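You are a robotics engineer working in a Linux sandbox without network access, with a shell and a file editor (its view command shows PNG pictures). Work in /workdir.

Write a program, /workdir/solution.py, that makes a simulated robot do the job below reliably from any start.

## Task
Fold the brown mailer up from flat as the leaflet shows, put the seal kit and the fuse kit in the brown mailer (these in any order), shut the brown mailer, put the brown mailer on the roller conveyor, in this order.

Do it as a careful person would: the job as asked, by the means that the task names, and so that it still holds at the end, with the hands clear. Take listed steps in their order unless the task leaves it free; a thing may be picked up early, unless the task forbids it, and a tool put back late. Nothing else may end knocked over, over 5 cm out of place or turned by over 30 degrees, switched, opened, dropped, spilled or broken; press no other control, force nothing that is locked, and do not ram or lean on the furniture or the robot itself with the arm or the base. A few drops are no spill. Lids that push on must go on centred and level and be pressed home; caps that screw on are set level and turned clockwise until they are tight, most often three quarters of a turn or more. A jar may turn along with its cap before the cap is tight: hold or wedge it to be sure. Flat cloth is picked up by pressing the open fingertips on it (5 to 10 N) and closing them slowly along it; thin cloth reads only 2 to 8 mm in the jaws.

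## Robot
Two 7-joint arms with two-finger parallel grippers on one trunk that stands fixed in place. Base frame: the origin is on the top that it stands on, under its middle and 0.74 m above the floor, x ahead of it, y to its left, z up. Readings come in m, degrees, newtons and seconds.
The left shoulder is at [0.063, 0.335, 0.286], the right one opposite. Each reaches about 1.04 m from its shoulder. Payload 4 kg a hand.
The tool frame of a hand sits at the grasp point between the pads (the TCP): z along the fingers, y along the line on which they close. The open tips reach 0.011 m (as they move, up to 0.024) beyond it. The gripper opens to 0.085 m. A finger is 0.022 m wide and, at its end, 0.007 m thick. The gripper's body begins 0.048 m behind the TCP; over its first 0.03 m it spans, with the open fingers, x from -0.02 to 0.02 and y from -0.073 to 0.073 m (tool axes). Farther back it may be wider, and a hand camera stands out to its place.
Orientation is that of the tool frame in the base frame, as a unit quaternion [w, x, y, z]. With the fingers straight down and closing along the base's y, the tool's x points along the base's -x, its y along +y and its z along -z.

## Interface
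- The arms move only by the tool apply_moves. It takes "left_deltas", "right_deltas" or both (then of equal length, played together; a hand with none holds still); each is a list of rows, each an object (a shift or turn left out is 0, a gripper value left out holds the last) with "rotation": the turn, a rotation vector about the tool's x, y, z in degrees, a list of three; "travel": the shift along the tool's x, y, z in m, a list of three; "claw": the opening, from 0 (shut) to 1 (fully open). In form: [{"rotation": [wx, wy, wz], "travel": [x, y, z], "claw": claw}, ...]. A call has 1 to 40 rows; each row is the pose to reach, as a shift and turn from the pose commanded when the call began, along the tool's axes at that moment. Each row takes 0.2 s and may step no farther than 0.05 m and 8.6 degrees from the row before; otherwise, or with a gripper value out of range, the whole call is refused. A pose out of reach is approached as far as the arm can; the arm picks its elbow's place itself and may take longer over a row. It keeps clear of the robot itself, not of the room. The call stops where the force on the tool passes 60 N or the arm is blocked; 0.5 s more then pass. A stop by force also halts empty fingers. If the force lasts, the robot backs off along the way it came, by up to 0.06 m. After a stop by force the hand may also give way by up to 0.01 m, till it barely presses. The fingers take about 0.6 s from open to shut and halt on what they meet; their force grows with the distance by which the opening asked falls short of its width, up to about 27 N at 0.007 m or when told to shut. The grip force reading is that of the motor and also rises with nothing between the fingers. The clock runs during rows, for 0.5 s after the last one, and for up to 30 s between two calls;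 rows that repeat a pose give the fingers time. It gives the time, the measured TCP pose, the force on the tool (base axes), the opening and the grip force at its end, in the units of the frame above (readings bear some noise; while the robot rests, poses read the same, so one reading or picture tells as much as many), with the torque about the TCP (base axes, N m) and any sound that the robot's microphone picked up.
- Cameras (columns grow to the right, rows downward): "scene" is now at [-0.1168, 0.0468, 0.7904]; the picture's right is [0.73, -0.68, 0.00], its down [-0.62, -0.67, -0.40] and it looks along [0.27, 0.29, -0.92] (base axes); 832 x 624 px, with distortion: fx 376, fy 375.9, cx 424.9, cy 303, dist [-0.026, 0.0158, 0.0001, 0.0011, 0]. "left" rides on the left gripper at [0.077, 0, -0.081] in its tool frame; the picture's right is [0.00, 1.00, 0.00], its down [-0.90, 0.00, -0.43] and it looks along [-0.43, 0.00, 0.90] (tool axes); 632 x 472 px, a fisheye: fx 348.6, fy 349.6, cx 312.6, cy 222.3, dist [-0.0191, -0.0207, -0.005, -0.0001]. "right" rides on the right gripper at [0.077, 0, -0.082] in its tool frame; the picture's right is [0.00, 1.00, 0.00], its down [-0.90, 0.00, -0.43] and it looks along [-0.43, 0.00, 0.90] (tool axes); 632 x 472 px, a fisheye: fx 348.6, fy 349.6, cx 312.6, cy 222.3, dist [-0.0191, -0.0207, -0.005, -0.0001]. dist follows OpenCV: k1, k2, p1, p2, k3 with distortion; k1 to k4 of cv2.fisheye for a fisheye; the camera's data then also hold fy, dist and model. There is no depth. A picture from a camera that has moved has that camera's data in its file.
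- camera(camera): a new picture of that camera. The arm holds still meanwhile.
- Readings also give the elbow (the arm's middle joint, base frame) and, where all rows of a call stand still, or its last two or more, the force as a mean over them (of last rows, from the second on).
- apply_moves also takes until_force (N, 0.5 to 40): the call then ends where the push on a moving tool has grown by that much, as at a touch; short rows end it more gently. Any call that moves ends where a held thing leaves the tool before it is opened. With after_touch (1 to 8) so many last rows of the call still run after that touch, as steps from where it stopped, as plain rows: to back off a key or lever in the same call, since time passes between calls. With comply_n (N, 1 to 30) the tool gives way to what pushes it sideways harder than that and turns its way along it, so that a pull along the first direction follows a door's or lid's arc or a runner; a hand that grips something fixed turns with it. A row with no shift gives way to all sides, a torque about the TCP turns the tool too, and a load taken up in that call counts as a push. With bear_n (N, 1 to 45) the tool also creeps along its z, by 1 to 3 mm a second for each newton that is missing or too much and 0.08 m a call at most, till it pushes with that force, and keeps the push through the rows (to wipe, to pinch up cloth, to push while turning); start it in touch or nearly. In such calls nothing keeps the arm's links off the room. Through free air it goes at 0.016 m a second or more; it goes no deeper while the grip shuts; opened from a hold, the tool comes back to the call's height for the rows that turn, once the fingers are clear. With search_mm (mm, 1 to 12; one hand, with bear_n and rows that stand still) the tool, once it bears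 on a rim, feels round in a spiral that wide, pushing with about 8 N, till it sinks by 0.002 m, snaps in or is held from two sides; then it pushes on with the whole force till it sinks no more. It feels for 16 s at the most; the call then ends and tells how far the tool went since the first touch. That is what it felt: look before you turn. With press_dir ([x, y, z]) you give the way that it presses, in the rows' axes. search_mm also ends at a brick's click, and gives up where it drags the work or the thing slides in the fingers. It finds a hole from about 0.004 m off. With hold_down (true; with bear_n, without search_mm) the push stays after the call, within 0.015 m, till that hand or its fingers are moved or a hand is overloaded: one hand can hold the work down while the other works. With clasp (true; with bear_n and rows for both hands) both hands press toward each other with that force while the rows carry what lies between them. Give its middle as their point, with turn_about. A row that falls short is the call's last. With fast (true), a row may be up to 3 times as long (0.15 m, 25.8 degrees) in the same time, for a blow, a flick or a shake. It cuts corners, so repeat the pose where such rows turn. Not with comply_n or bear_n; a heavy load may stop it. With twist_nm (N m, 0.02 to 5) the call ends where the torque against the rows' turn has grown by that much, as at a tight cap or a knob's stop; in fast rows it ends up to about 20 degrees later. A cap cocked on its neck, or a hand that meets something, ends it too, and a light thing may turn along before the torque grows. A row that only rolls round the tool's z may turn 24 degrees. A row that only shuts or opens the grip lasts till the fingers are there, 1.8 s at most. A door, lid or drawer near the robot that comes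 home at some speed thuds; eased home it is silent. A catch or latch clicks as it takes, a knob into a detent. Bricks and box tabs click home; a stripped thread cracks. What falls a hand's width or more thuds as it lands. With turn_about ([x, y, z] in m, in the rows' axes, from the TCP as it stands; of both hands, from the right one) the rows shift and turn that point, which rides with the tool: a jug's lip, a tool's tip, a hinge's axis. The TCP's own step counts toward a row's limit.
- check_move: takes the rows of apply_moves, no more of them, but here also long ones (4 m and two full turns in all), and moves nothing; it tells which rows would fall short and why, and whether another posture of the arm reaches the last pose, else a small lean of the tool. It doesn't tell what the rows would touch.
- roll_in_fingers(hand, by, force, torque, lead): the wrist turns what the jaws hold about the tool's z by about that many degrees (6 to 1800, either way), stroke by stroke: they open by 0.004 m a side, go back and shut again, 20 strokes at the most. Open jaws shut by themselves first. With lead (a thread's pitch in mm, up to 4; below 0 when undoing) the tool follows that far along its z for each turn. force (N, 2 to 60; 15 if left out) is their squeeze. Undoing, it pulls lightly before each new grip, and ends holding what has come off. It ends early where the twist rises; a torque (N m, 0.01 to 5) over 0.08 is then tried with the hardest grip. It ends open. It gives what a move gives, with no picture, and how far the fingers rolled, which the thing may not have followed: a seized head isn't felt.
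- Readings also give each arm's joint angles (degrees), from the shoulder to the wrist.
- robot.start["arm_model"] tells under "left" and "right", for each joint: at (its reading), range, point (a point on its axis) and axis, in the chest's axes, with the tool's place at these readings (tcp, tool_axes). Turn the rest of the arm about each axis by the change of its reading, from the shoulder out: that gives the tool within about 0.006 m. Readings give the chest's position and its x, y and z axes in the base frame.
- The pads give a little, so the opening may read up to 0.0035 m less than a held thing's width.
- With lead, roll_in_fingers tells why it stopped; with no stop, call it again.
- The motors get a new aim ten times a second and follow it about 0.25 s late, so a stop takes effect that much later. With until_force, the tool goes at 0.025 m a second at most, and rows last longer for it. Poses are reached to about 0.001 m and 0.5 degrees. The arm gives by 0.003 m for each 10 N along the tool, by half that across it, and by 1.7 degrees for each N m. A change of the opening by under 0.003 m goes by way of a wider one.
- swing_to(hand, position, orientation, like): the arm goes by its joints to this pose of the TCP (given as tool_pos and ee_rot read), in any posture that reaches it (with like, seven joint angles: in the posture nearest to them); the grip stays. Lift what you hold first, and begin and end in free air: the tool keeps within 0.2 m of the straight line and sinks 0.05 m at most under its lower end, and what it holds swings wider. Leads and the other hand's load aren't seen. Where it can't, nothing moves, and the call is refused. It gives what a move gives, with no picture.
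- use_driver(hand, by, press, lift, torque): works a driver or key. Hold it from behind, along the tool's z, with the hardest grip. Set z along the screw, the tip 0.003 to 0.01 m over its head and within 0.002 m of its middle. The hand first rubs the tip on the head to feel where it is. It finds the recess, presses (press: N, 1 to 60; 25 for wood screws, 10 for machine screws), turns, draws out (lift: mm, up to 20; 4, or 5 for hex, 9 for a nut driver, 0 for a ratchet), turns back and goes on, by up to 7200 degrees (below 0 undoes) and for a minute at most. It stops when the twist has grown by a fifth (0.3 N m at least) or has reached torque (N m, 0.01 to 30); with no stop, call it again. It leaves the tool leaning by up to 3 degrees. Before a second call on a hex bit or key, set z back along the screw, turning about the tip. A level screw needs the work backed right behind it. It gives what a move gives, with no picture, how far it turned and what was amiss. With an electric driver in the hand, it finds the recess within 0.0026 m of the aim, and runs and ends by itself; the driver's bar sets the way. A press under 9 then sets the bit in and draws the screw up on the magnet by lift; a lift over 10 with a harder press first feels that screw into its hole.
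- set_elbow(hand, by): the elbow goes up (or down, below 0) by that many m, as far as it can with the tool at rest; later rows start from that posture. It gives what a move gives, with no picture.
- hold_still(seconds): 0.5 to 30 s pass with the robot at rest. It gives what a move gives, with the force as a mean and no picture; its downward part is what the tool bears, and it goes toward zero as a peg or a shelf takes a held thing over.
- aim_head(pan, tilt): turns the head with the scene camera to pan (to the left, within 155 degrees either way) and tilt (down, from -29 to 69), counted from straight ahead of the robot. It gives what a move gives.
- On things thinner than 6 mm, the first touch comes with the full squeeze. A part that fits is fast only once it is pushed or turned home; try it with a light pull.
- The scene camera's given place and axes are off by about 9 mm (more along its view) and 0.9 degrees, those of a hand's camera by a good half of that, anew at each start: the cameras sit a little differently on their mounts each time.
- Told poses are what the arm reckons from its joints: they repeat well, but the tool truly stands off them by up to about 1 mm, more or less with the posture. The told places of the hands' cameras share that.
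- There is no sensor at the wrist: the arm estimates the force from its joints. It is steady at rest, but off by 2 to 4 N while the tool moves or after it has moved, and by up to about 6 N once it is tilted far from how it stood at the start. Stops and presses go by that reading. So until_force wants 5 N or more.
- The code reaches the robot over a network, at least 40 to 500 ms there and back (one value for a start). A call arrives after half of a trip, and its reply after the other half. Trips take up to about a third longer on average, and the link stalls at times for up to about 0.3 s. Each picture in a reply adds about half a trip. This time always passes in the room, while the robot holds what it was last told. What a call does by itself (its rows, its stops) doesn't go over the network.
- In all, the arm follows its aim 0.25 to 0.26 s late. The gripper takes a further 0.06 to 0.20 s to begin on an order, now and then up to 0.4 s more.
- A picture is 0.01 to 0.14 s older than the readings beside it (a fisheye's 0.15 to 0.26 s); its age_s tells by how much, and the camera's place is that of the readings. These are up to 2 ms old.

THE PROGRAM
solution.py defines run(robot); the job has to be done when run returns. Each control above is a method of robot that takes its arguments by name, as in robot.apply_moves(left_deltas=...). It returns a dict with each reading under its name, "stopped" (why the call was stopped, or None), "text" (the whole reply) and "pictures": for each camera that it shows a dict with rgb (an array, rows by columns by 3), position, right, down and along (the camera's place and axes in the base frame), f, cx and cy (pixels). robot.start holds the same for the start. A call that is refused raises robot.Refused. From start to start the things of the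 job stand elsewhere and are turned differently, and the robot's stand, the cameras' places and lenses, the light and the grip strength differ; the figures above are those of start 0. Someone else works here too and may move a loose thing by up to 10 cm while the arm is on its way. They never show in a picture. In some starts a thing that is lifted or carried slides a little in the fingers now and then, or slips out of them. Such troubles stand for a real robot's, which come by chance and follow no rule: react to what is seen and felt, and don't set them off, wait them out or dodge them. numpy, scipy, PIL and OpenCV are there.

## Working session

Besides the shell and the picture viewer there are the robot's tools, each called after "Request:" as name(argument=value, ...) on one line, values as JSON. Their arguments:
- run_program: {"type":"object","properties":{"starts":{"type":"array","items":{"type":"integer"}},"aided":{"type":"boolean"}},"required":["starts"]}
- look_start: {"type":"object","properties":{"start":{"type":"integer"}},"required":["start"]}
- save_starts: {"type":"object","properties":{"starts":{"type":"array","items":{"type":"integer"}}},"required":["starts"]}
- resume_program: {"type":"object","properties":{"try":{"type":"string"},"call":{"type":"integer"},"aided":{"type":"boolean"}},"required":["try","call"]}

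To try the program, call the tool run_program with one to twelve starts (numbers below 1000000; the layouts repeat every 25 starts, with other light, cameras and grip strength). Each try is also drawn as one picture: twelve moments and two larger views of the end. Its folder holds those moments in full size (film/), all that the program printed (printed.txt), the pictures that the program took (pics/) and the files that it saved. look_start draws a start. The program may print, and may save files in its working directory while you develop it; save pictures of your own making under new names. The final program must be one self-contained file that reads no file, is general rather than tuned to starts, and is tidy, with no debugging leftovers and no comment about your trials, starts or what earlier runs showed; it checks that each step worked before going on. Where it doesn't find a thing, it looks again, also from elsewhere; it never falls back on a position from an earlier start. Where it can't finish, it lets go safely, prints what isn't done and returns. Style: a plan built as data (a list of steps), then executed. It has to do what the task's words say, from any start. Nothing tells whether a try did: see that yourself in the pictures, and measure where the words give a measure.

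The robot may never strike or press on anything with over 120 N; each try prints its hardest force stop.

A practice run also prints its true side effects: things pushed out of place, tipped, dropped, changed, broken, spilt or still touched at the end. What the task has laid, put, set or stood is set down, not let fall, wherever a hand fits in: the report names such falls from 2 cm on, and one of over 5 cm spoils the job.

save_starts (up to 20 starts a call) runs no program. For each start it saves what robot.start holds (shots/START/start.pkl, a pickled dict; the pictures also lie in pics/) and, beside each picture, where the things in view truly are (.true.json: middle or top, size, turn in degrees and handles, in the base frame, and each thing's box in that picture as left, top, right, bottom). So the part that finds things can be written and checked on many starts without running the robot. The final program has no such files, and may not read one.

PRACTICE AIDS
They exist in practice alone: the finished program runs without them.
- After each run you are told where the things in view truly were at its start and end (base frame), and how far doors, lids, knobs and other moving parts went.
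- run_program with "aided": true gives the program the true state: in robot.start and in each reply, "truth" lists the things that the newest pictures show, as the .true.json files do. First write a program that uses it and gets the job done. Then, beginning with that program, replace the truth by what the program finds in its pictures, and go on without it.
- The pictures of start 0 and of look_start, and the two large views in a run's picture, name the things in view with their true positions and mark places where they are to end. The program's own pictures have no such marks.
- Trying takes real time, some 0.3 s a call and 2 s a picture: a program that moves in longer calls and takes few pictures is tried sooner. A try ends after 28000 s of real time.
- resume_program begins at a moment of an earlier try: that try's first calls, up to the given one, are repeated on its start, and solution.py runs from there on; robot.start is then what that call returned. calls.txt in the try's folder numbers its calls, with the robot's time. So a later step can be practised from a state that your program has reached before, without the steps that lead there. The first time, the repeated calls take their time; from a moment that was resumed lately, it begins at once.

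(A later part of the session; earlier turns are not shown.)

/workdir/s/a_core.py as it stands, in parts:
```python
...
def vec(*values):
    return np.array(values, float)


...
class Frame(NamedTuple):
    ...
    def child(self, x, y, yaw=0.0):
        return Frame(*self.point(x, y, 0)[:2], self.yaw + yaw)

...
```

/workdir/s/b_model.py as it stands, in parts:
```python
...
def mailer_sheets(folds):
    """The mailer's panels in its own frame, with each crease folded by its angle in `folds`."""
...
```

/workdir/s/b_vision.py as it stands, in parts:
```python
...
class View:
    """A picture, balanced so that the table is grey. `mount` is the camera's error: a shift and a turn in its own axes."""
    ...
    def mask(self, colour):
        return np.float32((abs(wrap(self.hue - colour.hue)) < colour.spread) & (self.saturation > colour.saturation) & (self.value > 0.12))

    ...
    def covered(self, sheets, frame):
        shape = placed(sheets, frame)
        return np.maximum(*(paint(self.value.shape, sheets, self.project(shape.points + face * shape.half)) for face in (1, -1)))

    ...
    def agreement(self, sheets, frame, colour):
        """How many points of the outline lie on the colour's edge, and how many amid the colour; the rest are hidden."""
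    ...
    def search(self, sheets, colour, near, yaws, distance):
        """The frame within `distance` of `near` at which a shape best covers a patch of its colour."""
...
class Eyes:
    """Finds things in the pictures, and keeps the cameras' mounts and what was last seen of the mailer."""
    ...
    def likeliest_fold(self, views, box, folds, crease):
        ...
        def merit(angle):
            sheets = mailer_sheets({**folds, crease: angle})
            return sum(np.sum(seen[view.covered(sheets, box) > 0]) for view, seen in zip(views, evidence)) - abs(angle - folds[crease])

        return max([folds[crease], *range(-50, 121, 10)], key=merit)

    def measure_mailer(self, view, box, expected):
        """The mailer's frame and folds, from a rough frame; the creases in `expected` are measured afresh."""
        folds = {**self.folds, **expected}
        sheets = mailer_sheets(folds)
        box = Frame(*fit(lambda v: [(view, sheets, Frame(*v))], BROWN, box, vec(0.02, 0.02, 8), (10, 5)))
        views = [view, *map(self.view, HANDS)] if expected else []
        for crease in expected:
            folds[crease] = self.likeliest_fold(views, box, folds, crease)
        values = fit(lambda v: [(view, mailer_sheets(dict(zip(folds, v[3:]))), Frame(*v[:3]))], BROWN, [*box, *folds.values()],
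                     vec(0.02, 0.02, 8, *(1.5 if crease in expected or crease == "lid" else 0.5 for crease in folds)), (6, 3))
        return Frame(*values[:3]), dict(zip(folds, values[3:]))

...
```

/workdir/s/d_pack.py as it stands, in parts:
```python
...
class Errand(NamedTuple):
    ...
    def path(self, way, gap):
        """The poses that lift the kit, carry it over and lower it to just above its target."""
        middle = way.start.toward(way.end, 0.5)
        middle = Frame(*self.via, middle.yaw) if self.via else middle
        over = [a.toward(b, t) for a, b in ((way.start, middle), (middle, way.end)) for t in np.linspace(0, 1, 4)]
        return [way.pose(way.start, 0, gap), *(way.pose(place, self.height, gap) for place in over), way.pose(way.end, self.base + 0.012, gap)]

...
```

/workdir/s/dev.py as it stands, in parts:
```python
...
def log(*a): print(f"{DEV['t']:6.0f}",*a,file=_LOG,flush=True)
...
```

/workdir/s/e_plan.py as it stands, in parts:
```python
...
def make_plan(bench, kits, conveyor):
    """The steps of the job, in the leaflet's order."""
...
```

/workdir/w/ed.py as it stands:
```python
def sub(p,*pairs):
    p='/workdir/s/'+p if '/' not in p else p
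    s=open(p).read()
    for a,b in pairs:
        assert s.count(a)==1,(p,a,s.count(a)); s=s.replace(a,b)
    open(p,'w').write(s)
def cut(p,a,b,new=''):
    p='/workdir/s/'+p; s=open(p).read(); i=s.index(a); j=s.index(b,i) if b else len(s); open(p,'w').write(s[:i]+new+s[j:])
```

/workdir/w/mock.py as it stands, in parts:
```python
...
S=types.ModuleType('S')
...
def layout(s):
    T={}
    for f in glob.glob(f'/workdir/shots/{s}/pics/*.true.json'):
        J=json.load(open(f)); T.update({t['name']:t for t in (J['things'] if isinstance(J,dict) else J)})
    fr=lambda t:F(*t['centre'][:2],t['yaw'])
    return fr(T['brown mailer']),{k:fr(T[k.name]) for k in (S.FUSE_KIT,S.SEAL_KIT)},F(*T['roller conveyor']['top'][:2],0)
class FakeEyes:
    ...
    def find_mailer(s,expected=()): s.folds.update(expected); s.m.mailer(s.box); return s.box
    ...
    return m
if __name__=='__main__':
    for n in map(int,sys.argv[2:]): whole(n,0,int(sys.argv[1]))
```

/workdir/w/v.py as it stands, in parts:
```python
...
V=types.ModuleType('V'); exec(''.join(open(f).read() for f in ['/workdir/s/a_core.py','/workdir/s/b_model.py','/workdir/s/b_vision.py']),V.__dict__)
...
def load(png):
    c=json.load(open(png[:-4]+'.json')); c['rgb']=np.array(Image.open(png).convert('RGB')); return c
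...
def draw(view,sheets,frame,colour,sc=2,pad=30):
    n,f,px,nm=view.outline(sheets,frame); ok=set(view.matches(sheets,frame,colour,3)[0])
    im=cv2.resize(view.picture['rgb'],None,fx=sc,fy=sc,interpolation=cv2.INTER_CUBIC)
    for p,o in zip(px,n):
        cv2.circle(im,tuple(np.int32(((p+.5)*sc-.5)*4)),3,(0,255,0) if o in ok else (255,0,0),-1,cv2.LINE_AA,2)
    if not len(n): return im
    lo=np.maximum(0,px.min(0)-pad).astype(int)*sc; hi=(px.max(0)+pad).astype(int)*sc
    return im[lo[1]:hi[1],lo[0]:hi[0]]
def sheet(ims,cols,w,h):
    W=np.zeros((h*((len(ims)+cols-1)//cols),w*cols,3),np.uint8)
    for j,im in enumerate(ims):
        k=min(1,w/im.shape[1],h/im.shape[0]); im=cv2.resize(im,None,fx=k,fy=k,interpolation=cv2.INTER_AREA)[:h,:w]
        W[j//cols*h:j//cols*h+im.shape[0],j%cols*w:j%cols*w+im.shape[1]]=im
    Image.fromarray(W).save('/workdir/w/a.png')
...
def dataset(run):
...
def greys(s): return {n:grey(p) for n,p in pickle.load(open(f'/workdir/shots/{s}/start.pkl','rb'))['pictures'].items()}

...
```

```bash
cd /workdir; for d in runs/042_*; do echo -n "${d#runs/042_start}: "; grep -E "  slip" $d/log.txt | sed 's/.*slip //; s/tilt None//; s/  */ /g' | tr '\n' ';'; echo; done
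```

```text
25: 0.0 true [1. 0. 2.5] tilt 0;-2.0 true [-2. -0.5 1.5] tilt 0;0.0 true [ 0. -1. 2.5] tilt 0;2.0 true [1.4 0.6 2.5] tilt 0;4.0 true [ 2.4 -0.6 1.5] tilt 1;
26: 0.0 true [1. 1. 1.5] tilt 0;-2.0 true [1. 0. 4.5] tilt 0;0.0 true [ 1.7 -1.5 0.5] tilt 0;2.0 true [0.6 0.7 0.5] tilt 0;
27: 0.0 true [-0. 1. 2.5] tilt 0;-2.0 true [-1. -0. 3.5] tilt 0;2.0 true [1.9 1.2 0.5] tilt 0;0.0 true [ 1. -0. 1.5] tilt 0;
28: 0.0 true [1. 2. 1.5] tilt 0;0.0 true [ 0.1 -0.5 1.5] tilt 0;2.0 true [2. 1. 0.5] tilt 0;0.0 true [-1.7 0.8 0.5] tilt 0;0.0 true [-0.7 -0.2 1.5] tilt 0;
29: 0.0 true [0. 0. 1.5] tilt 0;4.0 true [1.7 0.4 0.5] tilt 0;2.0 true [ 2. 1. -1.5] tilt 0;2.0 true [0.6 1. 1.5] tilt 0;2.0 true [-1.1 0.7 -0.5] tilt 0;
37: 0.0 true [ 0. -1. 0.5] tilt 0;2.0 true [ 3. -2. 0.5] tilt 0;2.0 true [ 0.8 -2.3 -1.5] tilt 0;2.0 true [ 2.2 0.8 -0.5] tilt 1;
40: 0.0 true [ 1. -1. 0.5] tilt 0;-2.0 true [-1.5 -0.3 0.5] tilt 1;0.0 true [0. 1. 0.5] tilt 0;4.0 true [ 1.3 -0.7 -6.5] tilt 2;2.0 true [ 0.7 1.3 -0.5] tilt 1;
48: 2.0 true [1. 0. 1.5] tilt 0;0.0 true [ 0.2 0.5 -0.5] tilt 0;0.0 true [0. 0. 1.5] tilt 0;0.0 true [-1.8 1. 0.5] tilt 0;2.0 true [-1.8 -0.8 -0.5] tilt 1;
57: 0.0 true [1. 0. 3.5] tilt 0;0.0 true [-2.4 1.2 0.5] tilt 0;2.0 true [ 1. -1. 0.5] tilt 0;0.0 true [ 0.7 -0.6 2.5] tilt 0;2.0 true [1.6 0.8 0.5] tilt 1;
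69: 0.0 true [ 0. -1. 0.5] tilt 0;0.0 true [-1.9 -0.2 0.5] tilt 1;4.0 true [ 3. -1. 0.5] tilt 0;0.0 true [-1.2 -1.2 0.5] tilt 0;0.0 true [-0.8 -0.3 2.5] tilt 0;
```

```bash
cd /workdir; cat w/v.py | cut -c1-220; ls runs/042_start27/pics | head -5; ls runs/042_start27/pics | wc -l; sed -n '/fold in the ears/,/roll in/p' runs/042_start27/log.txt | cut -c1-150 | head -48
```

```text
import sys,json,pickle,glob,time,types,numpy as np,cv2
sys.path.insert(0,'/workdir/w')
from PIL import Image
V=types.ModuleType('V'); exec(''.join(open(f).read() for f in ['/workdir/s/a_core.py','/workdir/s/b_model.py','/workdir/s/b_vision.py']),V.__dict__)
np.set_printoptions(suppress=True,precision=2,linewidth=200)
def load(png):
    c=json.load(open(png[:-4]+'.json')); c['rgb']=np.array(Image.open(png).convert('RGB')); return c
def things(p):
    T=json.load(open(p)) if isinstance(p,str) else p; T=T['things'] if isinstance(T,dict) else T
    return {t['name']:t for t in T}
def grey(p):
    a=p['rgb'].reshape(-1,3); return np.median(a[a.min(1)>60],0)
def tf(t): return V.Frame(*t['centre'][:2],t['yaw'])
def err(a,b,sym=360): return np.array([1000*(a.x-b.x),1000*(a.y-b.y),(a.yaw-b.yaw+sym/2)%sym-sym/2])
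def draw(view,sheets,frame,colour,sc=2,pad=30):
    n,f,px,nm=view.outline(sheets,frame); ok=set(view.matches(sheets,frame,colour,3)[0])
    im=cv2.resize(view.picture['rgb'],None,fx=sc,fy=sc,interpolation=cv2.INTER_CUBIC)
    for p,o in zip(px,n):
        cv2.circle(im,tuple(np.int32(((p+.5)*sc-.5)*4)),3,(0,255,0) if o in ok else (255,0,0),-1,cv2.LINE_AA,2)
    if not len(n): return im
    lo=np.maximum(0,px.min(0)-pad).astype(int)*sc; hi=(px.max(0)+pad).astype(int)*sc
    return im[lo[1]:hi[1],lo[0]:hi[0]]
def sheet(ims,cols,w,h):
    W=np.zeros((h*((len(ims)+cols-1)//cols),w*cols,3),np.uint8)
    for j,im in enumerate(ims):
        k=min(1,w/im.shape[1],h/im.shape[0]); im=cv2.resize(im,None,fx=k,fy=k,interpolation=cv2.INTER_AREA)[:h,:w]
        W[j//cols*h:j//cols*h+im.shape[0],j%cols*w:j%cols*w+im.shape[1]]=im
    Image.fromarray(W).save('/workdir/w/a.png')
Z=np.zeros(6)
F=V.Frame
NAME={'front wall':'front','back wall':'back','lid':'lid','tuck flap':'tuck'}
for sd,w in ((1,'right'),(-1,'left')):
    NAME.update({w+' front ear':('front ear',sd),w+' back ear':('back ear',sd),w+' outer wall':('outer',sd),w+' wall top':('rim',sd),w+' inner wall':('inner',sd),w+' lid wing':('wing',sd)})
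def true_pose(T):
    b=tf(T['brown mailer']); d=np.zeros(2); w=0
    for k in ('front ear','back ear','outer wall','wall top','inner wall','lid wing'):
        a,c=T.get('brown mailer right '+k),T.get('brown mailer left '+k)
        if a and c:
            if k in('front ear','back ear','outer wall','lid wing'): v=np.subtract(a['pivot'],c['pivot'])[:2]; d+=v*np.linalg.norm(v)
            if abs(a['now']-c['now'])<0.3 and (k[0]=='o' or (k[0] in 'wi' and abs(a['centre'][2]-c['centre'][2])<0.001)): v=np.subtract(a['centre'],c['centre'])[:2]; d+=v*np.linalg.norm(v)
    y=np.degrees(np.arctan2(d[1],d[0])) if d.any() else b.yaw
    return b._replace(yaw=b.yaw+np.clip(V.wrap(y-b.yaw),-.5,.5))
def dataset(run):
    S=pickle.load(open(f'/workdir/runs/{run}/shots.pkl','rb')); fs=[f for f in sorted(glob.glob(f'/workdir/runs/{run}/pics/*.png'))]
    if len(fs)>len(S): fs=[f for f in fs if '/000_' not in f][-len(S):]
    folds={n:0.0 for n in NAME.values()}; out=[]; pose=None
    for f,(c,t,cam,tr) in zip(fs,S):
        assert c in f,(f,c); T=things(tr)
        for k,n in NAME.items():
            if 'brown mailer '+k in T: folds[n]=T['brown mailer '+k]['now']
        if 'brown mailer' in T: pose=true_pose(T)
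        out.append(dict(f=f,cam=c,t=t,pose=pose,folds=dict(folds),T=T))
    return out
def greys(s): return {n:grey(p) for n,p in pickle.load(open(f'/workdir/shots/{s}/start.pkl','rb'))['pictures'].items()}

class Bot:
    def __init__(s,n): s.start=pickle.load(open(f'/workdir/shots/{n}/start.pkl','rb')); s.pics=dict(s.start['pictures'])
    def camera(s,camera): return {'pictures':{camera:s.pics[camera]}}
def eyes_for(n):
    e=V.Eyes(Bot(n),None); e.views_from=lambda *a:[]; return e
def best_truth(T):
    b=tf(T['brown mailer']); loc={'tuck flap':(0,0.2432),'lid':(0,0.1648),'right inner wall':(0.182,0),'left inner wall':(-0.182,0),'front wall':(0,-0.0833),'back wall':(0,0.0833),'right outer wall':(0.1177,0),'left oute
    A=[(v,T['brown mailer '+k]['centre'][:2]) for k,v in loc.items() if 'brown mailer '+k in T]
    return F(*V.least_squares(lambda x:np.concatenate([F(*x).point(*v,0)[:2]-c for v,c in A]+[x[:2]-np.array(b[:2])]),b).x) if A else b
def cheat_calibrate(e,T):
    v=e.view('scene'); tb=best_truth(T); sh=V.mailer_sheets({})
    def model(x): v.mount=x; return [(v,sh,tb)]
    e.mounts['scene']=V.fit(model,V.BROWN,Z,V.vec(*[.009]*3,*[.016]*3),(24,12,5,3,3))
000_left.json
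000_left.png
000_right.json
000_right.png
000_scene.json
338
   878 == #356 fold in the ears of one end ('left', 1) 
   878   find (0.256 0.264 -29.9) e(0.6 -0.3 0.0) front=93/89 cpu0.4
   891   confirm (196, 0) (98, 0) e(0.6 -0.3 0.5)
   905    #365 apply_ slide:1201<bring:1217 |  back=82 at(0.314 0.293 64.8)
   953   find (0.312 0.294 66.3) e(-1.7 -0.1 1.3) back=88/82 lid=-45/-41 cpu3.6
   966   EXPECT the mailer is not where it was confirm:705<_confirm:1610<hold:814<fold_ears:923
   966   FALSE ALARM
   966   confirm (142, 44) (60, 30) e(-1.7 -0.1 1.2)
   979    #396 apply_ bear:270<hold:817<fold_ears:923 |  at(0.314 0.295 64.8)
   979   EXPECT the mailer is not where it was confirm:705<_confirm:1610<hold:818<fold_ears:923
   979   FALSE ALARM
   979   confirm (128, 44) (24, 14) e(-2.7 -2.1 1.5)
   990    #402 apply_ fold_ears:926 |  at(0.315 0.297 64.7)
   998    #403 apply_ fold_ears:927 |  front=85 fe+=151
  1000    #404 apply_ fold_ears:928 |  fe+=86
  1037    #417 camera view:643<look_round:660<find_mailer:692< |  be+=89
  1037   find (0.316 0.297 64.8) e(1.2 -1.4 -0.2) front=91/85 fe+=-10/86 back=87/83 lid=-48/-42 be+=100/89 cpu0.6
  1037   BADFOLD fe+ -10 86
  1037   BADFOLD be+ 100 89
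  1037 == #419 fold in the ears of one end ('left', -1) 
  1037   find (0.316 0.297 64.8) e(1.4 -1.3 -0.2) front=90/85 lid=-47/-42 cpu0.3
  1048   confirm (221, 2) (121, 3) e(1.4 -1.3 0.1)
  1054    #427 apply_ slide:1199<bring:1217 |  front=89
  1063    #428 apply_ slide:1201<bring:1217 |  at(0.285 0.307 155.2)
  1070    #429 apply_ slide:1201<bring:1217 |  at(0.309 0.235 -134.9)
  1079   find (0.311 0.235 -135.1) e(0.9 -0.5 -0.1) lid=-47/-42 cpu0.3
  1091   confirm (272, 0) (127, 0) e(0.9 -0.5 -0.1)
  1103   confirm (263, 0) (60, 1) e(0.9 -1.5 0.1)
  1113    #448 swing_ travel:314<fold_ears:924 |  at(0.310 0.237 -135.0)
  1125    #451 apply_ fold_ears:927 |  fe-=150
  1128    #452 apply_ fold_ears:928 |  fe-=85
  1138    #454 apply_ fold_ears:927 |  be-=158
  1141    #455 apply_ fold_ears:928 |  be-=90
  1151    #458 swing_ travel:314<rest:326<withdraw:351 |  at(0.311 0.239 -135.0)
  1165   find (0.312 0.238 -134.9) e(0.8 -1.1 0.1) fe-=90/85 be-=86/90 cpu0.5
  1165 == #467 roll in the wall of one end ('left', -1) 
```

```bash
cd /workdir; cat > w/r.py <<'E'
from v import *
import re
class Run:
    def __init__(s,run):
        s.run=run; s.D=dataset(run); s.log=open(f'/workdir/runs/{run}/log.txt').read().split('\n')
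        s.E=sorted((pickle.load(open(f,'rb')) for f in glob.glob(f'/workdir/runs/{run}/eyes_*.pkl')),key=lambda e:e['n'])
        s.mounts,s.greys=s.E[-1]['mounts'],s.E[-1]['greys']; s.clutter=None
        s.steps=[(int(l.split()[0]),l.split(None,3)[3].strip()) for l in s.log if ' == #' in l]
        s.end=int([l for l in s.log if l.endswith('END')][0].split()[0])
        t=[int(l.split()[0]) for l in s.log if 'mounts' in l][0]; d=[d for d in s.D if d['cam']=='scene' and d['t']<=t+1][-1]; v=s.view(d)
        m=cv2.dilate(v.covered(V.mailer_sheets({}),d['pose']),np.ones((15,15)))
        s.clutter=cv2.dilate(cv2.morphologyEx(v.mask(V.BROWN)*(1-m),cv2.MORPH_OPEN,np.ones((5,5))),np.ones((5,5)))
    def view(s,d):
        v=V.View(d['cam'],load(d['f']),s.greys[d['cam']],s.mounts[d['cam']])
        if d['cam']=='scene' and s.clutter is not None: v.clutter=s.clutter
        return v
    def at(s,t0,t1=None,cam=None): return [d for d in s.D if t0-1<=d['t']<=(t1 or t0)+1 and cam in (None,d['cam'])]
    def after(s,word):
        """the scene,left,right pictures that close each step with this word"""
        out=[]
        for k,(t,n) in enumerate(s.steps):
            if word in n:
                e=s.steps[k+1][0] if k+1<len(s.steps) else s.end; I=[i for i in range(len(s.D)-2) if [d['cam'] for d in s.D[i:i+3]]==['scene','left','right'] and t+5<s.D[i]['t']<=e+1]
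                if I: out.append((n,s.D[I[-1]:I[-1]+3],s.E[k-1],s.E[k]))
        return out
RUNS=sorted(r.split('/')[-1] for r in glob.glob('/workdir/runs/042_*'))
E
cd w; cat > /tmp/t.py <<'E'
import sys; sys.path.insert(0,'/workdir/w')
from r import *
R=Run('042_start27'); ims=[]
for d in R.at(905,930,'scene')[:1]+R.after('ears')[0][1]:
    ims.append(load(d['f'])['rgb'])
d=R.after('shut')[0][1]; ims+=[load(x['f'])['rgb'] for x in d[:2]]
sheet(ims,3,520,390)
E
python3 /tmp/t.py
```

```text
(no output)
```

View /workdir/w/a.png

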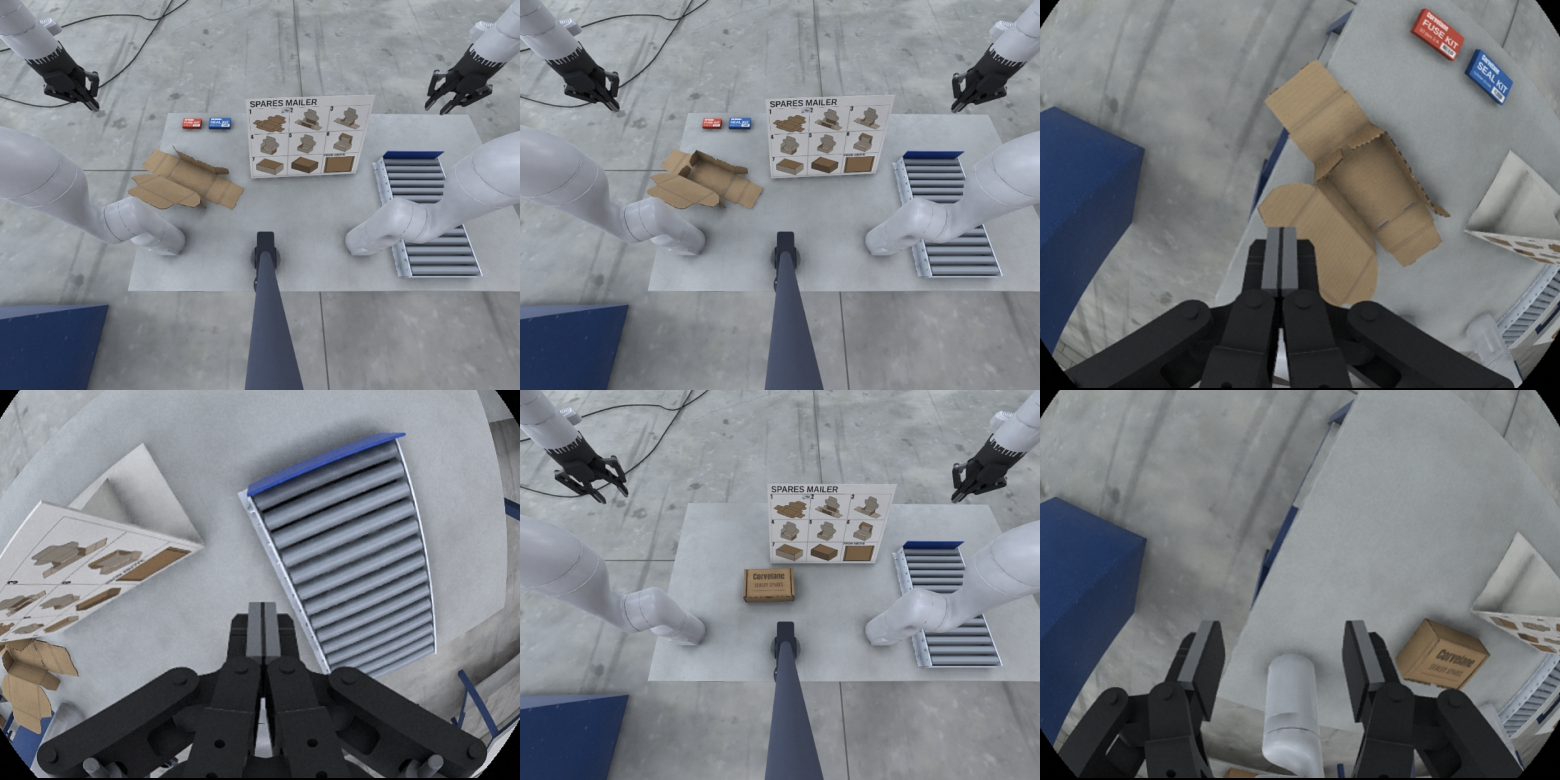

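```bash
cd /workdir/w; cat > /tmp/t.py <<'E'
import sys; sys.path.insert(0,'/workdir/w')
from r import *
R=Run('042_start27'); ims=[]
n,ds,e0,e1=R.after('ears')[0]
print({k:(round(v),round(R.at(905,930,'scene')[0]['folds'][k])) for k,v in e0['folds'].items()})
for d in R.at(905,930,'scene')[:1]+R.at(965,966):
    v=R.view(d); sh=V.mailer_sheets(e0['folds']); print(d['t'],d['cam'],v.agreement(sh,d['pose'],V.BROWN),v.agreement(V.mailer_sheets(d['folds']),d['pose'],V.BROWN))
    ims.append(draw(v,sh,d['pose'],V.BROWN,3)); 
v=R.view(R.at(905,930,'scene')[0]); v.picture['rgb']=np.uint8(np.dstack([v.mask(V.BROWN)*160,R.clutter*160,v.mask(V.BROWN)*160])); ims.append(draw(v,sh,d['pose'],V.BROWN,3))
sheet(ims,2,640,440)
E
python3 /tmp/t.py
```

```text
{'front': (93, 89), ('front ear', 1): (-30, -29), ('front ear', -1): (-29, -29), 'back': (91, 90), 'lid': (-40, -41), ('back ear', 1): (-41, -41), ('back ear', -1): (-41, -41)}
916 scene (np.int64(145), np.int64(55)) (np.int64(149), np.int64(54))
966 scene (np.int64(111), np.int64(55)) (np.int64(196), np.int64(1))
966 right (np.int64(77), np.int64(21)) (np.int64(110), np.int64(0))
```

View /workdir/w/a.png

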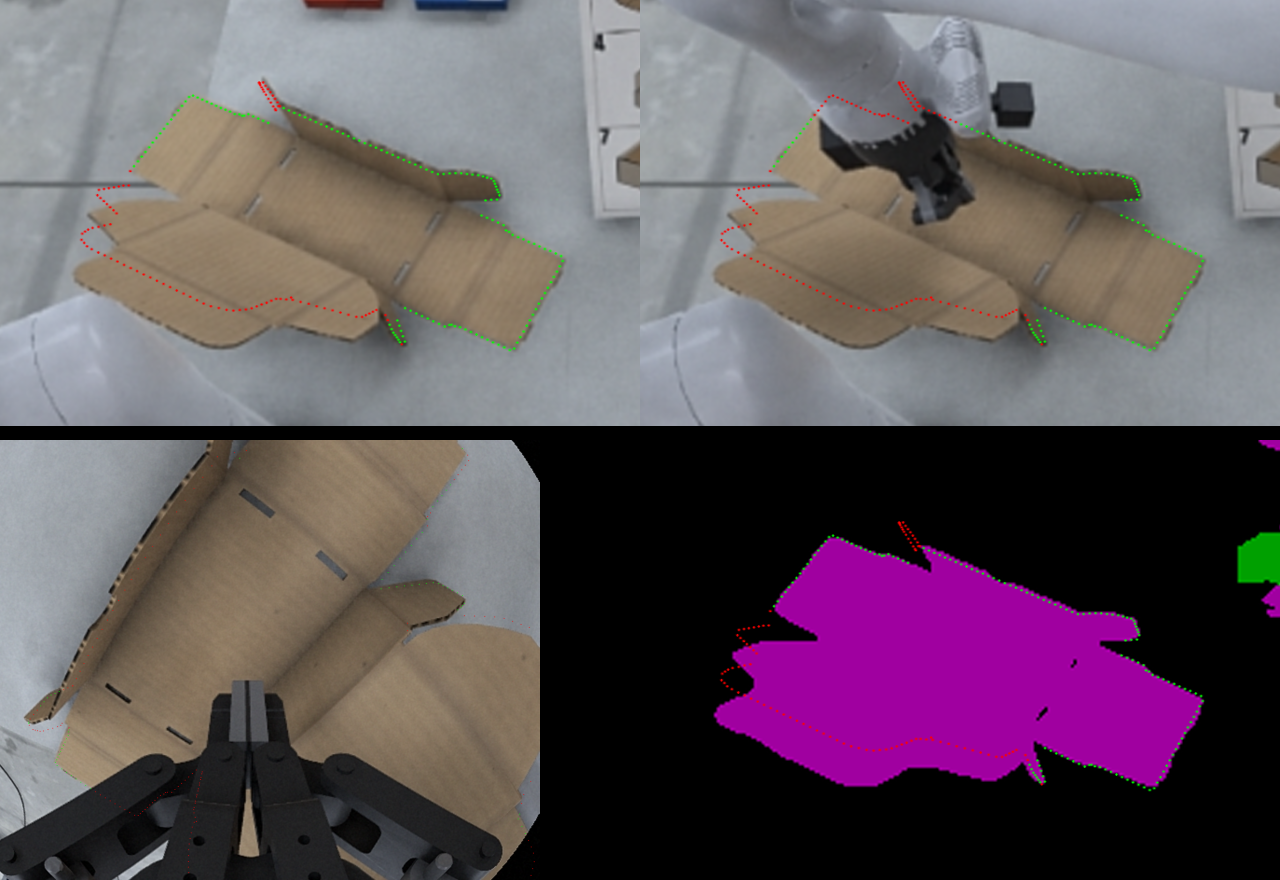

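```bash
cd /workdir; grep -E "   #.*slide.*(back|lid)=" runs/042_*/log.txt | cut -c10-130; echo; grep -h "  confirm" runs/042_*/log.txt | python3 -c "
import sys,re,numpy as np
r=[];e=[]
for l in sys.stdin:
    p=np.array([list(map(int,m)) for m in re.findall(r'\((\d+), (\d+)\)',l)]).sum(0); r.append((round(p[1]/max(1,p[0]),2),int(p[0]))); m=re.search(r'e\((\S+) (\S+) (\S+)\)',l); e.append(np.hypot(float(m[1]),float(m[2])))
print(len(r),sorted(r)[-12:],min(x[1] for x in r),np.percentile(e,[50,90,99,100]).round(1))"
for d in runs/042_*; do echo -n "${d#runs/042_start}: "; grep "  find" $d/log.txt | python3 -c "
import sys,re,numpy as np
e=np.array([[float(x) for x in re.search(r'e\((\S+) (\S+) (\S+)\)',l).groups()] for l in sys.stdin][3:]); h=np.hypot(e[:,0],e[:,1]); print(len(e),'mean',e.mean(0).round(1),'max',h.max().round(1),abs(e[:,2]).max())"; done
```

```text
start25/log.txt:   678    #282 apply_ slide:1201<bring:1217 |  back=82 at(0.190 -0.001 -133.9)
start26/log.txt:   621    #266 apply_ slide:1201<bring:1217 |  back=82 at(0.189 0.000 -133.2)
start27/log.txt:   905    #365 apply_ slide:1201<bring:1217 |  back=82 at(0.314 0.293 64.8)
start27/log.txt:  1315    #531 apply_ slide:1203<bring:1217 |  lid=-38
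start28/log.txt:   930    #379 apply_ slide:1201<bring:1217 |  back=84 at(0.316 0.298 64.9)
start28/log.txt:  1052    #426 apply_ slide:1201<bring:1217 |  back=81 at(0.286 0.307 154.9)
start29/log.txt:   640    #282 apply_ slide:1201<bring:1217 |  back=83 at(0.191 0.000 -133.7)
start57/log.txt:   707    #292 apply_ slide:1201<bring:1217 |  back=83 at(0.189 -0.002 -134.5)
start69/log.txt:   777    #352 apply_ slide:1201<bring:1217 |  back=83 at(0.315 0.295 64.6)

268 [(np.float64(0.08), 237), (np.float64(0.08), 256), (np.float64(0.09), 494), (np.float64(0.1), 209), (np.float64(0.1), 245), (np.float64(0.1), 300), (np.float64(0.11), 241), (np.float64(0.15), 233), (np.float64(0.16), 236), (np.float64(0.18), 231), (np.float64(0.37), 202), (np.float64(0.38), 152)] 152 [1.1 2.6 5.3 5.7]
25: 32 mean [-0.9 -0.  -0.2] max 1.8 0.6
26: 31 mean [-0.6 -0.7 -0.1] max 1.9 0.5
27: 47 mean [-1.2 -0.5  0.3] max 6.9 1.3
28: 47 mean [-0.  -0.3 -0.1] max 2.9 0.8
29: 31 mean [0.4 2.  0.1] max 3.8 0.6
37: 32 mean [0.1 0.7 0.2] max 1.8 0.7
40: 32 mean [0.4 1.  0.1] max 2.1 0.5
48: 31 mean [-0.8 -0.1 -0. ] max 1.6 0.5
57: 32 mean [-1.   0.7  0. ] max 3.2 0.6
69: 45 mean [ 0.  -0.6  0.1] max 2.1 0.5
```

```bash
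cd /workdir/w; cat > /tmp/t.py <<'E'
import sys; sys.path.insert(0,'/workdir/w')
from r import *
def gain(views,box,folds,crease,angles):
    ev=[(1-v.clutter)*np.where(v.mask(V.BROWN),1,-1.0*(v.value>0.5)) for v in views]
    f=lambda a:[np.sum(s[v.covered(V.mailer_sheets({**folds,crease:a}),box)>0]) for v,s in zip(views,ev)]
    b=np.array(f(folds[crease])); return [np.array(f(a))-b for a in angles]
for run in ['042_start27','042_start25','042_start48']:
    R=Run(run); print(run)
    for word,cs in (('ears',['front ear','back ear']),('roll in',['outer','rim','inner']),('tuck',['tuck']),('wing',['wing']),('shut',['lid'])):
        for n,ds,e0,e1 in R.after(word):
            vs=[R.view(d) for d in ds]; side=-1 if '-1' in n else 1
            for c in cs:
                c=c if c in('tuck','lid') else (c,side); fo={**e1['folds']}; A=[-30,0,30,50,70,80,100,110]
                print(' ',str(c).ljust(18),round(fo[c]),[int(g.sum()) for g in gain(vs,F(*e1['box']),fo,c,A)])
E
python3 /tmp/t.py
```

```text
042_start27
  ('front ear', 1)   86 [-558, -192, -38, -15, -4, -2, 4, 1]
  ('back ear', 1)    89 [-752, -403, -23, -18, -14, -9, 19, 32]
  ('front ear', -1)  90 [-495, -33, -15, -13, -11, -9, 13, 15]
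  ('back ear', -1)   86 [-921, -710, -156, -19, -7, -7, 1, 4]
  ('outer', -1)      89 [-3764, -3913, -2982, -1650, -327, -173, -54, -84]
  ('rim', -1)        88 [-180, -123, -35, -11, -6, -3, -100, -587]
  ('inner', -1)      91 [-33, -3, 0, 0, 0, 0, 0, -383]
  ('outer', 1)       91 [-2053, -1454, -1061, -1007, -567, -280, -140, -220]
  ('rim', 1)         88 [-398, -200, -103, -27, -9, -6, -11, 5]
  ('inner', 1)       91 [-79, 0, 0, 0, 0, 0, -2, -28]
  tuck               74 [-5445, -4059, -2712, -1578, -113, -70, -368, -443]
  ('wing', -1)       97 [-944, -670, -688, -574, -368, -244, 32, -25]
  ('wing', 1)        98 [-2230, -1702, -683, -440, -320, -238, 33, -68]
  lid                91 [-5410, -4976, -2615, -1852, -1073, -430, 0, 0]
042_start25
  ('front ear', 1)   86 [-368, -206, -171, -115, -50, -14, -6, -47]
  ('back ear', 1)    86 [-605, -322, -35, -17, -7, -6, -1, -3]
  ('front ear', -1)  86 [-404, -228, -207, -146, -69, -22, -39, -88]
  ('back ear', -1)   86 [-502, -391, -58, -29, -9, -6, 0, -3]
  ('outer', -1)      90 [-2615, -2487, -1617, -974, -579, -297, -97, -115]
  ('rim', -1)        88 [-306, -164, -31, -8, -4, -3, -9, -191]
  ('inner', -1)      91 [-99, -11, 0, 0, 0, 0, 0, -71]
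  ('outer', 1)       89 [-2507, -2444, -1531, -895, -509, -247, 0, -12]
  ('rim', 1)         88 [-285, -137, -23, -9, -3, -1, 11, -164]
  ('inner', 1)       91 [-97, -5, 0, 0, 0, 0, 0, -53]
  tuck               75 [-3973, -3202, -1948, -1273, -90, -85, -551, -615]
  ('wing', 1)        100 [-953, -550, -548, -433, -262, -162, 0, 9]
  ('wing', -1)       95 [-860, -552, -509, -394, -209, -141, 13, 31]
  lid                91 [-5538, -4432, -1953, -1280, -669, -310, 0, 0]
042_start48
  ('front ear', 1)   86 [-413, -191, -157, -97, -41, -12, -15, -43]
  ('back ear', 1)    86 [-617, -385, -52, -26, -9, -3, 2, -6]
  ('front ear', -1)  90 [-442, -228, -196, -135, -67, -37, -19, -52]
  ('back ear', -1)   86 [-522, -440, -61, -27, -7, -2, 5, 0]
  ('outer', -1)      89 [-2577, -2522, -1596, -1019, -599, -295, -60, -78]
  ('rim', -1)        86 [-305, -154, -28, -9, -2, -1, 18, -125]
  ('inner', -1)      91 [-104, -23, 0, 0, 0, 0, 0, 20]
  ('outer', 1)       90 [-2527, -2543, -1599, -1032, -614, -308, -35, -45]
  ('rim', 1)         89 [-296, -138, -17, -10, -3, 0, 14, -92]
  ('inner', 1)       91 [-107, -2, 0, 0, 0, 0, 0, -5]
  tuck               75 [-4049, -3498, -2258, -1407, -145, -91, -473, -526]
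  ('wing', 1)        98 [-1143, -780, -685, -540, -322, -194, -1, 17]
  ('wing', -1)       100 [-1207, -952, -869, -672, -403, -253, 0, 11]
  lid                91 [-6335, -5668, -2707, -1860, -1115, -555, 0, 0]
```

```bash
cd /workdir; python3 - <<'E'
import sys; sys.path.insert(0,'/workdir/w')
from ed import *
sub('b_vision.py',('''            return sum(np.sum(seen[view.covered(sheets, box) > 0]) for view, seen in zip(views, evidence)) - abs(angle - folds[crease])

        return max([folds[crease], *range(-50, 121, 10)], key=merit)
''','''            return sum(np.sum(seen[view.covered(sheets, box) > 0]) for view, seen in zip(views, evidence))

        best = max(range(-50, 121, 10), key=merit)
        return best if merit(best) > merit(folds[crease]) + 100 else folds[crease]
'''),('''vec(0.02, 0.02, 8, *(1.5 if crease in expected or crease == "lid" else 0.5 for crease in folds)), (6, 3))''',
'''vec(0.02, 0.02, 8, *(1.5 if crease in (*expected, "back", "lid") else 0.5 for crease in folds)), (14, 6, 3))'''))
E
cat > w/rf.py <<'E'
from r import *
import mock
short=lambda n:n if isinstance(n,str) else ''.join(w[0] for w in n[0].split())+'+-'[n[1]<0]
def replay(run,verbose=False):
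    R=Run(run); n=int(run.split('start')[1])%25; box,kits,conv=mock.layout(n)
    plan=mock.S.make_plan(mock.S.LEAFLET_BENCH if n in mock.LEAF else mock.S.OPEN_BENCH,kits,conv)
    e=V.Eyes.__new__(V.Eyes); e.folds={}; e.sittings=[1]; e.views_from=lambda *a:[]; k=-1; errs=[]; out=[]
    L=[l for l in R.log if ' == #' in l or '  find' in l]
    for i,l in enumerate(L):
        t=int(l.split()[0])
        if ' == #' in l: k+='AGAIN' not in l; t0=t; continue
        if k<2: continue
        last=i+1==len(L) or ' == #' in L[i+1]; exp=plan[k].folds if last else {}
        I=[j for j,d in enumerate(R.D) if d['cam']=='scene' and d['t']<=t+.6 and (not exp or [x['cam'] for x in R.D[j:j+3]]==['scene','left','right'])]
        j=I[-1]; d=R.D[j]; P={x['cam']:x for x in R.D[j:j+3][::-1]}; e.view=lambda c:R.view(P[c]); TF=R.D[min(len(R.D)-1,j+2)]['folds']
        if R.D[j+1]['cam']!='scene' and not exp and t-d['t']>5: TF=R.at(t,t+20)[-1]['folds']
        e.box=d['pose'].child(.002,-.002,.7)
        try: b=e.find_mailer(exp)
        except V.Trouble: out.append(f'{t} NOTFOUND {plan[k].says}'); continue
        er=err(b,d['pose']); errs.append(er); v=R.view(d); a=v.agreement(V.mailer_sheets(e.folds),b,V.BROWN)
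        bad=[f'{short(c)}={e.folds[c]:.0f}/{TF[c]:.0f}' for c in e.folds if abs(e.folds[c]-TF[c])>7 and (c in exp or c in('back','lid','front'))]
        wrong=[c for c,a_ in exp.items() if a_>0 and abs(e.folds[c]-a_)>plan[k].slack]
        tl=e.folds.get('back',0)+e.folds.get('lid',0)-(TF['back']+TF['lid'])
        if np.hypot(*er[:2])>2.8 or bad or wrong or a[1]>0.12*a[0] or abs(tl)>3: out.append(f'{t} {plan[k].says[:18]} e{er.round(1)} {a[0]},{a[1]} tilt{tl:.0f} '+' '.join(bad)+(' WRONG' if wrong else ''))
    errs=np.array(errs); print(run,len(errs),'rms',np.sqrt((errs**2).mean(0)).round(1),*['\n    '+o for o in out],flush=True)
if __name__=='__main__':
    for r in sys.argv[1:] or RUNS: replay(r)
E
cd w; (python3 rf.py 042_start27 042_start28 042_start69 042_start25 > /tmp/a.txt & python3 rf.py 042_start26 042_start29 042_start37 042_start40 042_start48 042_start57 > /tmp/b.txt; wait); cat /tmp/a.txt /tmp/b.txt
```

```text
042_start27 46 rms [1.  0.9 0.3] 
    677 raise the front wa e[ 0.1 -1.8 -0.4] 267,1 tilt0 front=93/0 fe-=-29/0 
    878 raise the back wal e[ 0.7 -0.3 -0. ] 268,0 tilt0 be+=-41/0 
    1453 roll in the wall o e[ 1.8 -0.1 -0.4] 302,0 tilt0 o+=91/0 r+=88/-0 i+=91/-0 
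    1982 shut the mailer e[ 1.4 -0.3 -0.1] 264,0 tilt165 lid=120/-41 WRONG
042_start28 46 rms [0.6 0.6 0.3] 
    702 raise the front wa e[-0.7 -0.3 -0.4] 272,0 tilt0 front=93/0 fe-=-30/0 
    904 raise the back wal e[-0.3  0.4  0.2] 270,0 tilt1 be+=-42/0 
    1447 roll in the wall o e[0.3 0.3 0.3] 307,0 tilt1 o+=90/0 r+=88/-0 i+=91/-0 
    1978 shut the mailer e[-0.2  0.4 -0.1] 287,0 tilt154 lid=107/-42 WRONG
042_start69 45 rms [0.6 0.6 0.2] 
    570 raise the front wa e[ 0.2 -1.2  0.3] 270,0 tilt0 front=93/0 fe-=-30/0 
    753 raise the back wal e[ 0.4 -0.2 -0.2] 273,0 tilt0 be+=-42/0 
    983 fold in the ears o e[-0.9  0.3 -0.1] 314,0 tilt3  
    1095 roll in the wall o e[-0.8 -0.2  0. ] 314,0 tilt2 r-=88/80 i-=91/99 
    1245 roll in the wall o e[0.1 0.3 0.2] 307,1 tilt1 o+=91/0 r+=88/-0 i+=91/-0 
    1723 shut the mailer e[ 0.3 -0.3 -0.4] 285,0 tilt153 lid=108/-41 WRONG
042_start25 32 rms [1.  0.4 0.3] 
    365 raise the front wa e[-0.5 -0.7 -0.4] 275,0 tilt0 front=92/0 fe-=-28/0 
    566 raise the back wal e[-1.1  0.1  0.1] 305,0 tilt50 back=91/-0 lid=-41/0 be+=-39/0 be-=-41/0 
    655 fold in the ears o e[-1.1  0.1 -0.1] 281,1 tilt-4 fe+=86/-28 be+=86/-41 
    774 fold in the ears o e[-0.9 -0.4  0.2] 301,0 tilt1 fe-=86/-28 be-=86/-41 
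    898 roll in the wall o e[-1.8 -0.1 -0.4] 311,0 tilt2 o-=89/0 r-=88/-0 i-=91/-0 
    1054 roll in the wall o e[-1.8 -0.3 -0.5] 314,0 tilt2 o+=89/0 r+=88/-0 i+=91/-0 
    1137 bend the tuck flap e[-1.  -0.6  0.2] 321,0 tilt2 tuck=75/1 
    1211 bend a wing of the e[-0.1 -0.5 -0.1] 347,0 tilt4 w+=95/0 
    1285 bend a wing of the e[-0.6  0.4 -0.4] 347,0 tilt2 w-=93/-0 
    1521 shut the mailer e[-0.6  0.3 -0.4] 244,0 tilt136 lid=92/-40
042_start26 31 rms [0.6 0.8 0.3] 
    311 raise the front wa e[-0.2 -1.6 -0.2] 251,0 tilt0 fe-=-30/0 
    511 raise the back wal e[-0.3 -0.1  0.1] 301,0 tilt50 back=91/-0 lid=-41/0 be+=-39/0 be-=-41/0 
    596 fold in the ears o e[-0.5 -0.3  0.1] 278,0 tilt-3 fe+=86/-30 be+=86/-40 
    716 fold in the ears o e[-0.7 -0.8 -0.5] 302,0 tilt-0 fe-=86/-30 be-=86/-40 
    836 roll in the wall o e[-0.5 -0.6 -0.5] 310,0 tilt4 o-=90/0 r-=88/-0 i-=91/-0 
    987 roll in the wall o e[-1.2 -0.7  0.3] 311,0 tilt2 o+=90/0 r+=88/-0 i+=91/-0 
    1066 bend the tuck flap e[ 0.1 -0.2  0.1] 319,0 tilt1 tuck=75/1 
    1139 bend a wing of the e[ 0.6 -1.1  0.3] 323,0 tilt0 w+=94/0 
    1211 bend a wing of the e[-0.5 -1.1 -0.2] 346,0 tilt1 w-=93/-0 
    1304 shut the mailer e[-0.7 -1.1 -0.3] 344,0 tilt2 lid=-35/-42 
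    1399 shut the mailer e[-0.8 -0.4  0. ] 237,0 tilt139 lid=92/-42
042_start29 31 rms [0.3 2.1 0.2] 
    338 raise the front wa e[0.5 1.4 0.2] 278,1 tilt0 front=93/0 fe-=-29/0 
    534 raise the back wal e[0.2 2.5 0. ] 299,0 tilt50 back=90/-0 lid=-41/0 be+=-39/0 be-=-41/0 
    618 fold in the ears o e[-0.1  1.9 -0. ] 282,0 tilt-1 fe+=86/-30 be+=86/-41 
    735 fold in the ears o e[0.2 2.4 0.2] 305,0 tilt-1 fe-=86/-30 be-=86/-41 
    855 roll in the wall o e[-0.3  2.1 -0. ] 304,0 tilt3 o-=89/0 r-=88/-0 i-=91/-0 
    1011 roll in the wall o e[ 0.1  1.9 -0.3] 313,0 tilt0 o+=90/0 r+=88/-0 i+=91/-0 
    1092 bend the tuck flap e[-0.3  2.4 -0.5] 297,0 tilt1 tuck=73/1 
    1164 bend a wing of the e[ 0.4  2.3 -0.2] 312,0 tilt1 w+=95/0 
    1236 bend a wing of the e[ 0.4  1.5 -0.4] 330,0 tilt1 w-=94/-0 
    1423 shut the mailer e[ 0.4  1.2 -0.1] 296,0 tilt156 lid=108/-43 WRONG
042_start37 32 rms [0.3 0.8 0.3] 
    381 raise the front wa e[-0.2  0.   0.1] 255,0 tilt0 fe-=-30/0 
    599 raise the back wal e[-0.4  0.7 -0.1] 312,0 tilt50 back=91/-0 lid=-41/0 be+=-39/0 be-=-41/0 
    694 fold in the ears o e[ 0.2  1.1 -0.2] 286,0 tilt-4 fe+=86/-30 be+=86/-40 
    824 fold in the ears o e[0.  0.4 0.2] 302,0 tilt-0 fe-=86/-30 be-=86/-40 
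    957 roll in the wall o e[0.1 0.7 0.1] 302,0 tilt3 o-=90/0 r-=88/0 i-=91/0 
    1126 roll in the wall o e[0.3 0.9 0.2] 297,0 tilt1 o+=90/0 r+=88/-0 i+=91/-0 
    1216 bend the tuck flap e[ 0.2  0.7 -0. ] 288,0 tilt2 tuck=74/1 
    1296 bend a wing of the e[0.2 0.7 0.6] 319,0 tilt1 w+=94/0 
    1376 bend a wing of the e[0.4 1.  0.4] 330,0 tilt1 w-=94/-0 
    1376 put the fuse kit i e[0.4 0.9 0.5] 333,0 tilt3 lid=-35/-43 
    1430 put the seal kit i e[0.2 1.  0.5] 334,0 tilt2 lid=-35/-43 
    1482 shut the mailer e[0.2 0.9 0.5] 335,0 tilt3 lid=-34/-43 
    1583 shut the mailer e[0.6 1.  0.5] 221,0 tilt140 lid=92/-43
042_start40 32 rms [0.5 1.1 0.2] 
    400 raise the front wa e[-0.   0.1  0.4] 280,1 tilt0 front=92/0 fe-=-29/0 
    602 raise the back wal e[ 0.1  0.8 -0.1] 308,0 tilt50 back=91/-0 lid=-41/0 be+=-39/0 be-=-41/0 
    689 fold in the ears o e[ 0.7  1.7 -0.2] 283,0 tilt-2 fe+=86/-29 be+=86/-41 
    689 fold in the ears o e[ 0.6  1.6 -0.2] 284,0 tilt0 front=92/84 
    810 fold in the ears o e[-0.1  1.3  0.1] 303,0 tilt-0 fe-=86/-29 be-=86/-41 
    932 roll in the wall o e[-0.2  0.7  0.1] 310,0 tilt3 o-=89/0 r-=88/0 i-=91/0 
    1088 roll in the wall o e[ 0.4  1.5 -0.5] 305,0 tilt1 o+=89/0 r+=88/-0 i+=91/-0 
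    1171 bend the tuck flap e[0.7 1.1 0.3] 291,0 tilt2 tuck=74/1 
    1245 bend a wing of the e[ 1.2  1.3 -0.4] 329,0 tilt3 w+=95/0 
    1318 bend a wing of the e[ 0.8  1.3 -0. ] 356,0 tilt1 w-=95/-0 
    1367 put the seal kit i e[0.7 1.1 0.1] 368,0 tilt3  
    1415 shut the mailer e[0.8 1.1 0.1] 368,0 tilt4  
    1510 shut the mailer e[ 0.4  0.7 -0.2] 236,0 tilt139 lid=92/-43
042_start48 31 rms [0.9 0.4 0.2] 
    392 raise the front wa e[-0.6 -0.4 -0.2] 259,1 tilt0 front=93/0 fe-=-29/0 
    609 raise the back wal e[-0.9 -0.2 -0.2] 306,0 tilt50 back=91/-0 lid=-41/0 be+=-39/0 be-=-41/0 
    706 fold in the ears o e[-1.4  0.6 -0.3] 286,0 tilt-4 fe+=86/-28 be+=86/-40 
    837 fold in the ears o e[-1.3  0.2  0. ] 303,0 tilt2 fe-=86/-28 be-=86/-40 
    970 roll in the wall o e[-1.6  0.1  0.2] 300,0 tilt1 o-=89/0 r-=88/-0 i-=91/-0 
    1140 roll in the wall o e[-0.8 -0.4  0.3] 304,0 tilt1 o+=90/0 r+=88/-0 i+=91/-0 
    1232 bend the tuck flap e[-0.4  0.4 -0.3] 309,0 tilt1 tuck=75/1 
    1312 bend a wing of the e[-0.8  0.1 -0.2] 329,0 tilt0 w+=95/0 
    1394 bend a wing of the e[-0.2 -0.4  0.2] 348,0 tilt2 w-=94/-0 
    1608 shut the mailer e[-1.1  0.1  0.1] 232,0 tilt137 lid=92/-40
042_start57 32 rms [0.9 0.8 0.3] 
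    395 raise the front wa e[-1.1  0.1  0.2] 234,0 tilt0 front=92/0 fe-=-28/0 
    596 raise the back wal e[-1.3  0.6 -0. ] 303,0 tilt50 back=90/-0 lid=-40/0 be+=-39/0 be-=-41/0 
    684 fold in the ears o e[-1.   1.4 -0.1] 282,0 tilt-3 fe+=86/-26 be+=86/-40 
    684 fold in the ears o e[-1.   1.3 -0.1] 280,0 tilt1 front=92/84 
    804 fold in the ears o e[-0.7  1.  -0.4] 305,0 tilt1 fe-=86/-26 be-=86/-40 
    927 roll in the wall o e[-0.9  1.2 -0.3] 304,0 tilt2 o-=89/0 r-=88/-0 i-=91/-0 
    1085 roll in the wall o e[-1.2  0.8  0.1] 303,0 tilt1 o+=90/0 r+=88/-0 i+=91/-0 
    1168 bend the tuck flap e[0.1 0.9 0.1] 308,0 tilt2 tuck=75/1 
    1243 bend a wing of the e[0.2 0.3 0.6] 331,0 tilt1 w+=94/0 
    1318 bend a wing of the e[-0.4  0.3  0.3] 325,0 tilt-1 w-=94/-0 
    1368 put the seal kit i e[-0.6  0.2  0.3] 335,0 tilt1 lid=-35/-43 
    1415 shut the mailer e[-0.6  0.2  0.3] 337,0 tilt1 lid=-35/-43 
    1511 shut the mailer e[-0.2  0.2  0.4] 230,0 tilt140 lid=93/-43
```

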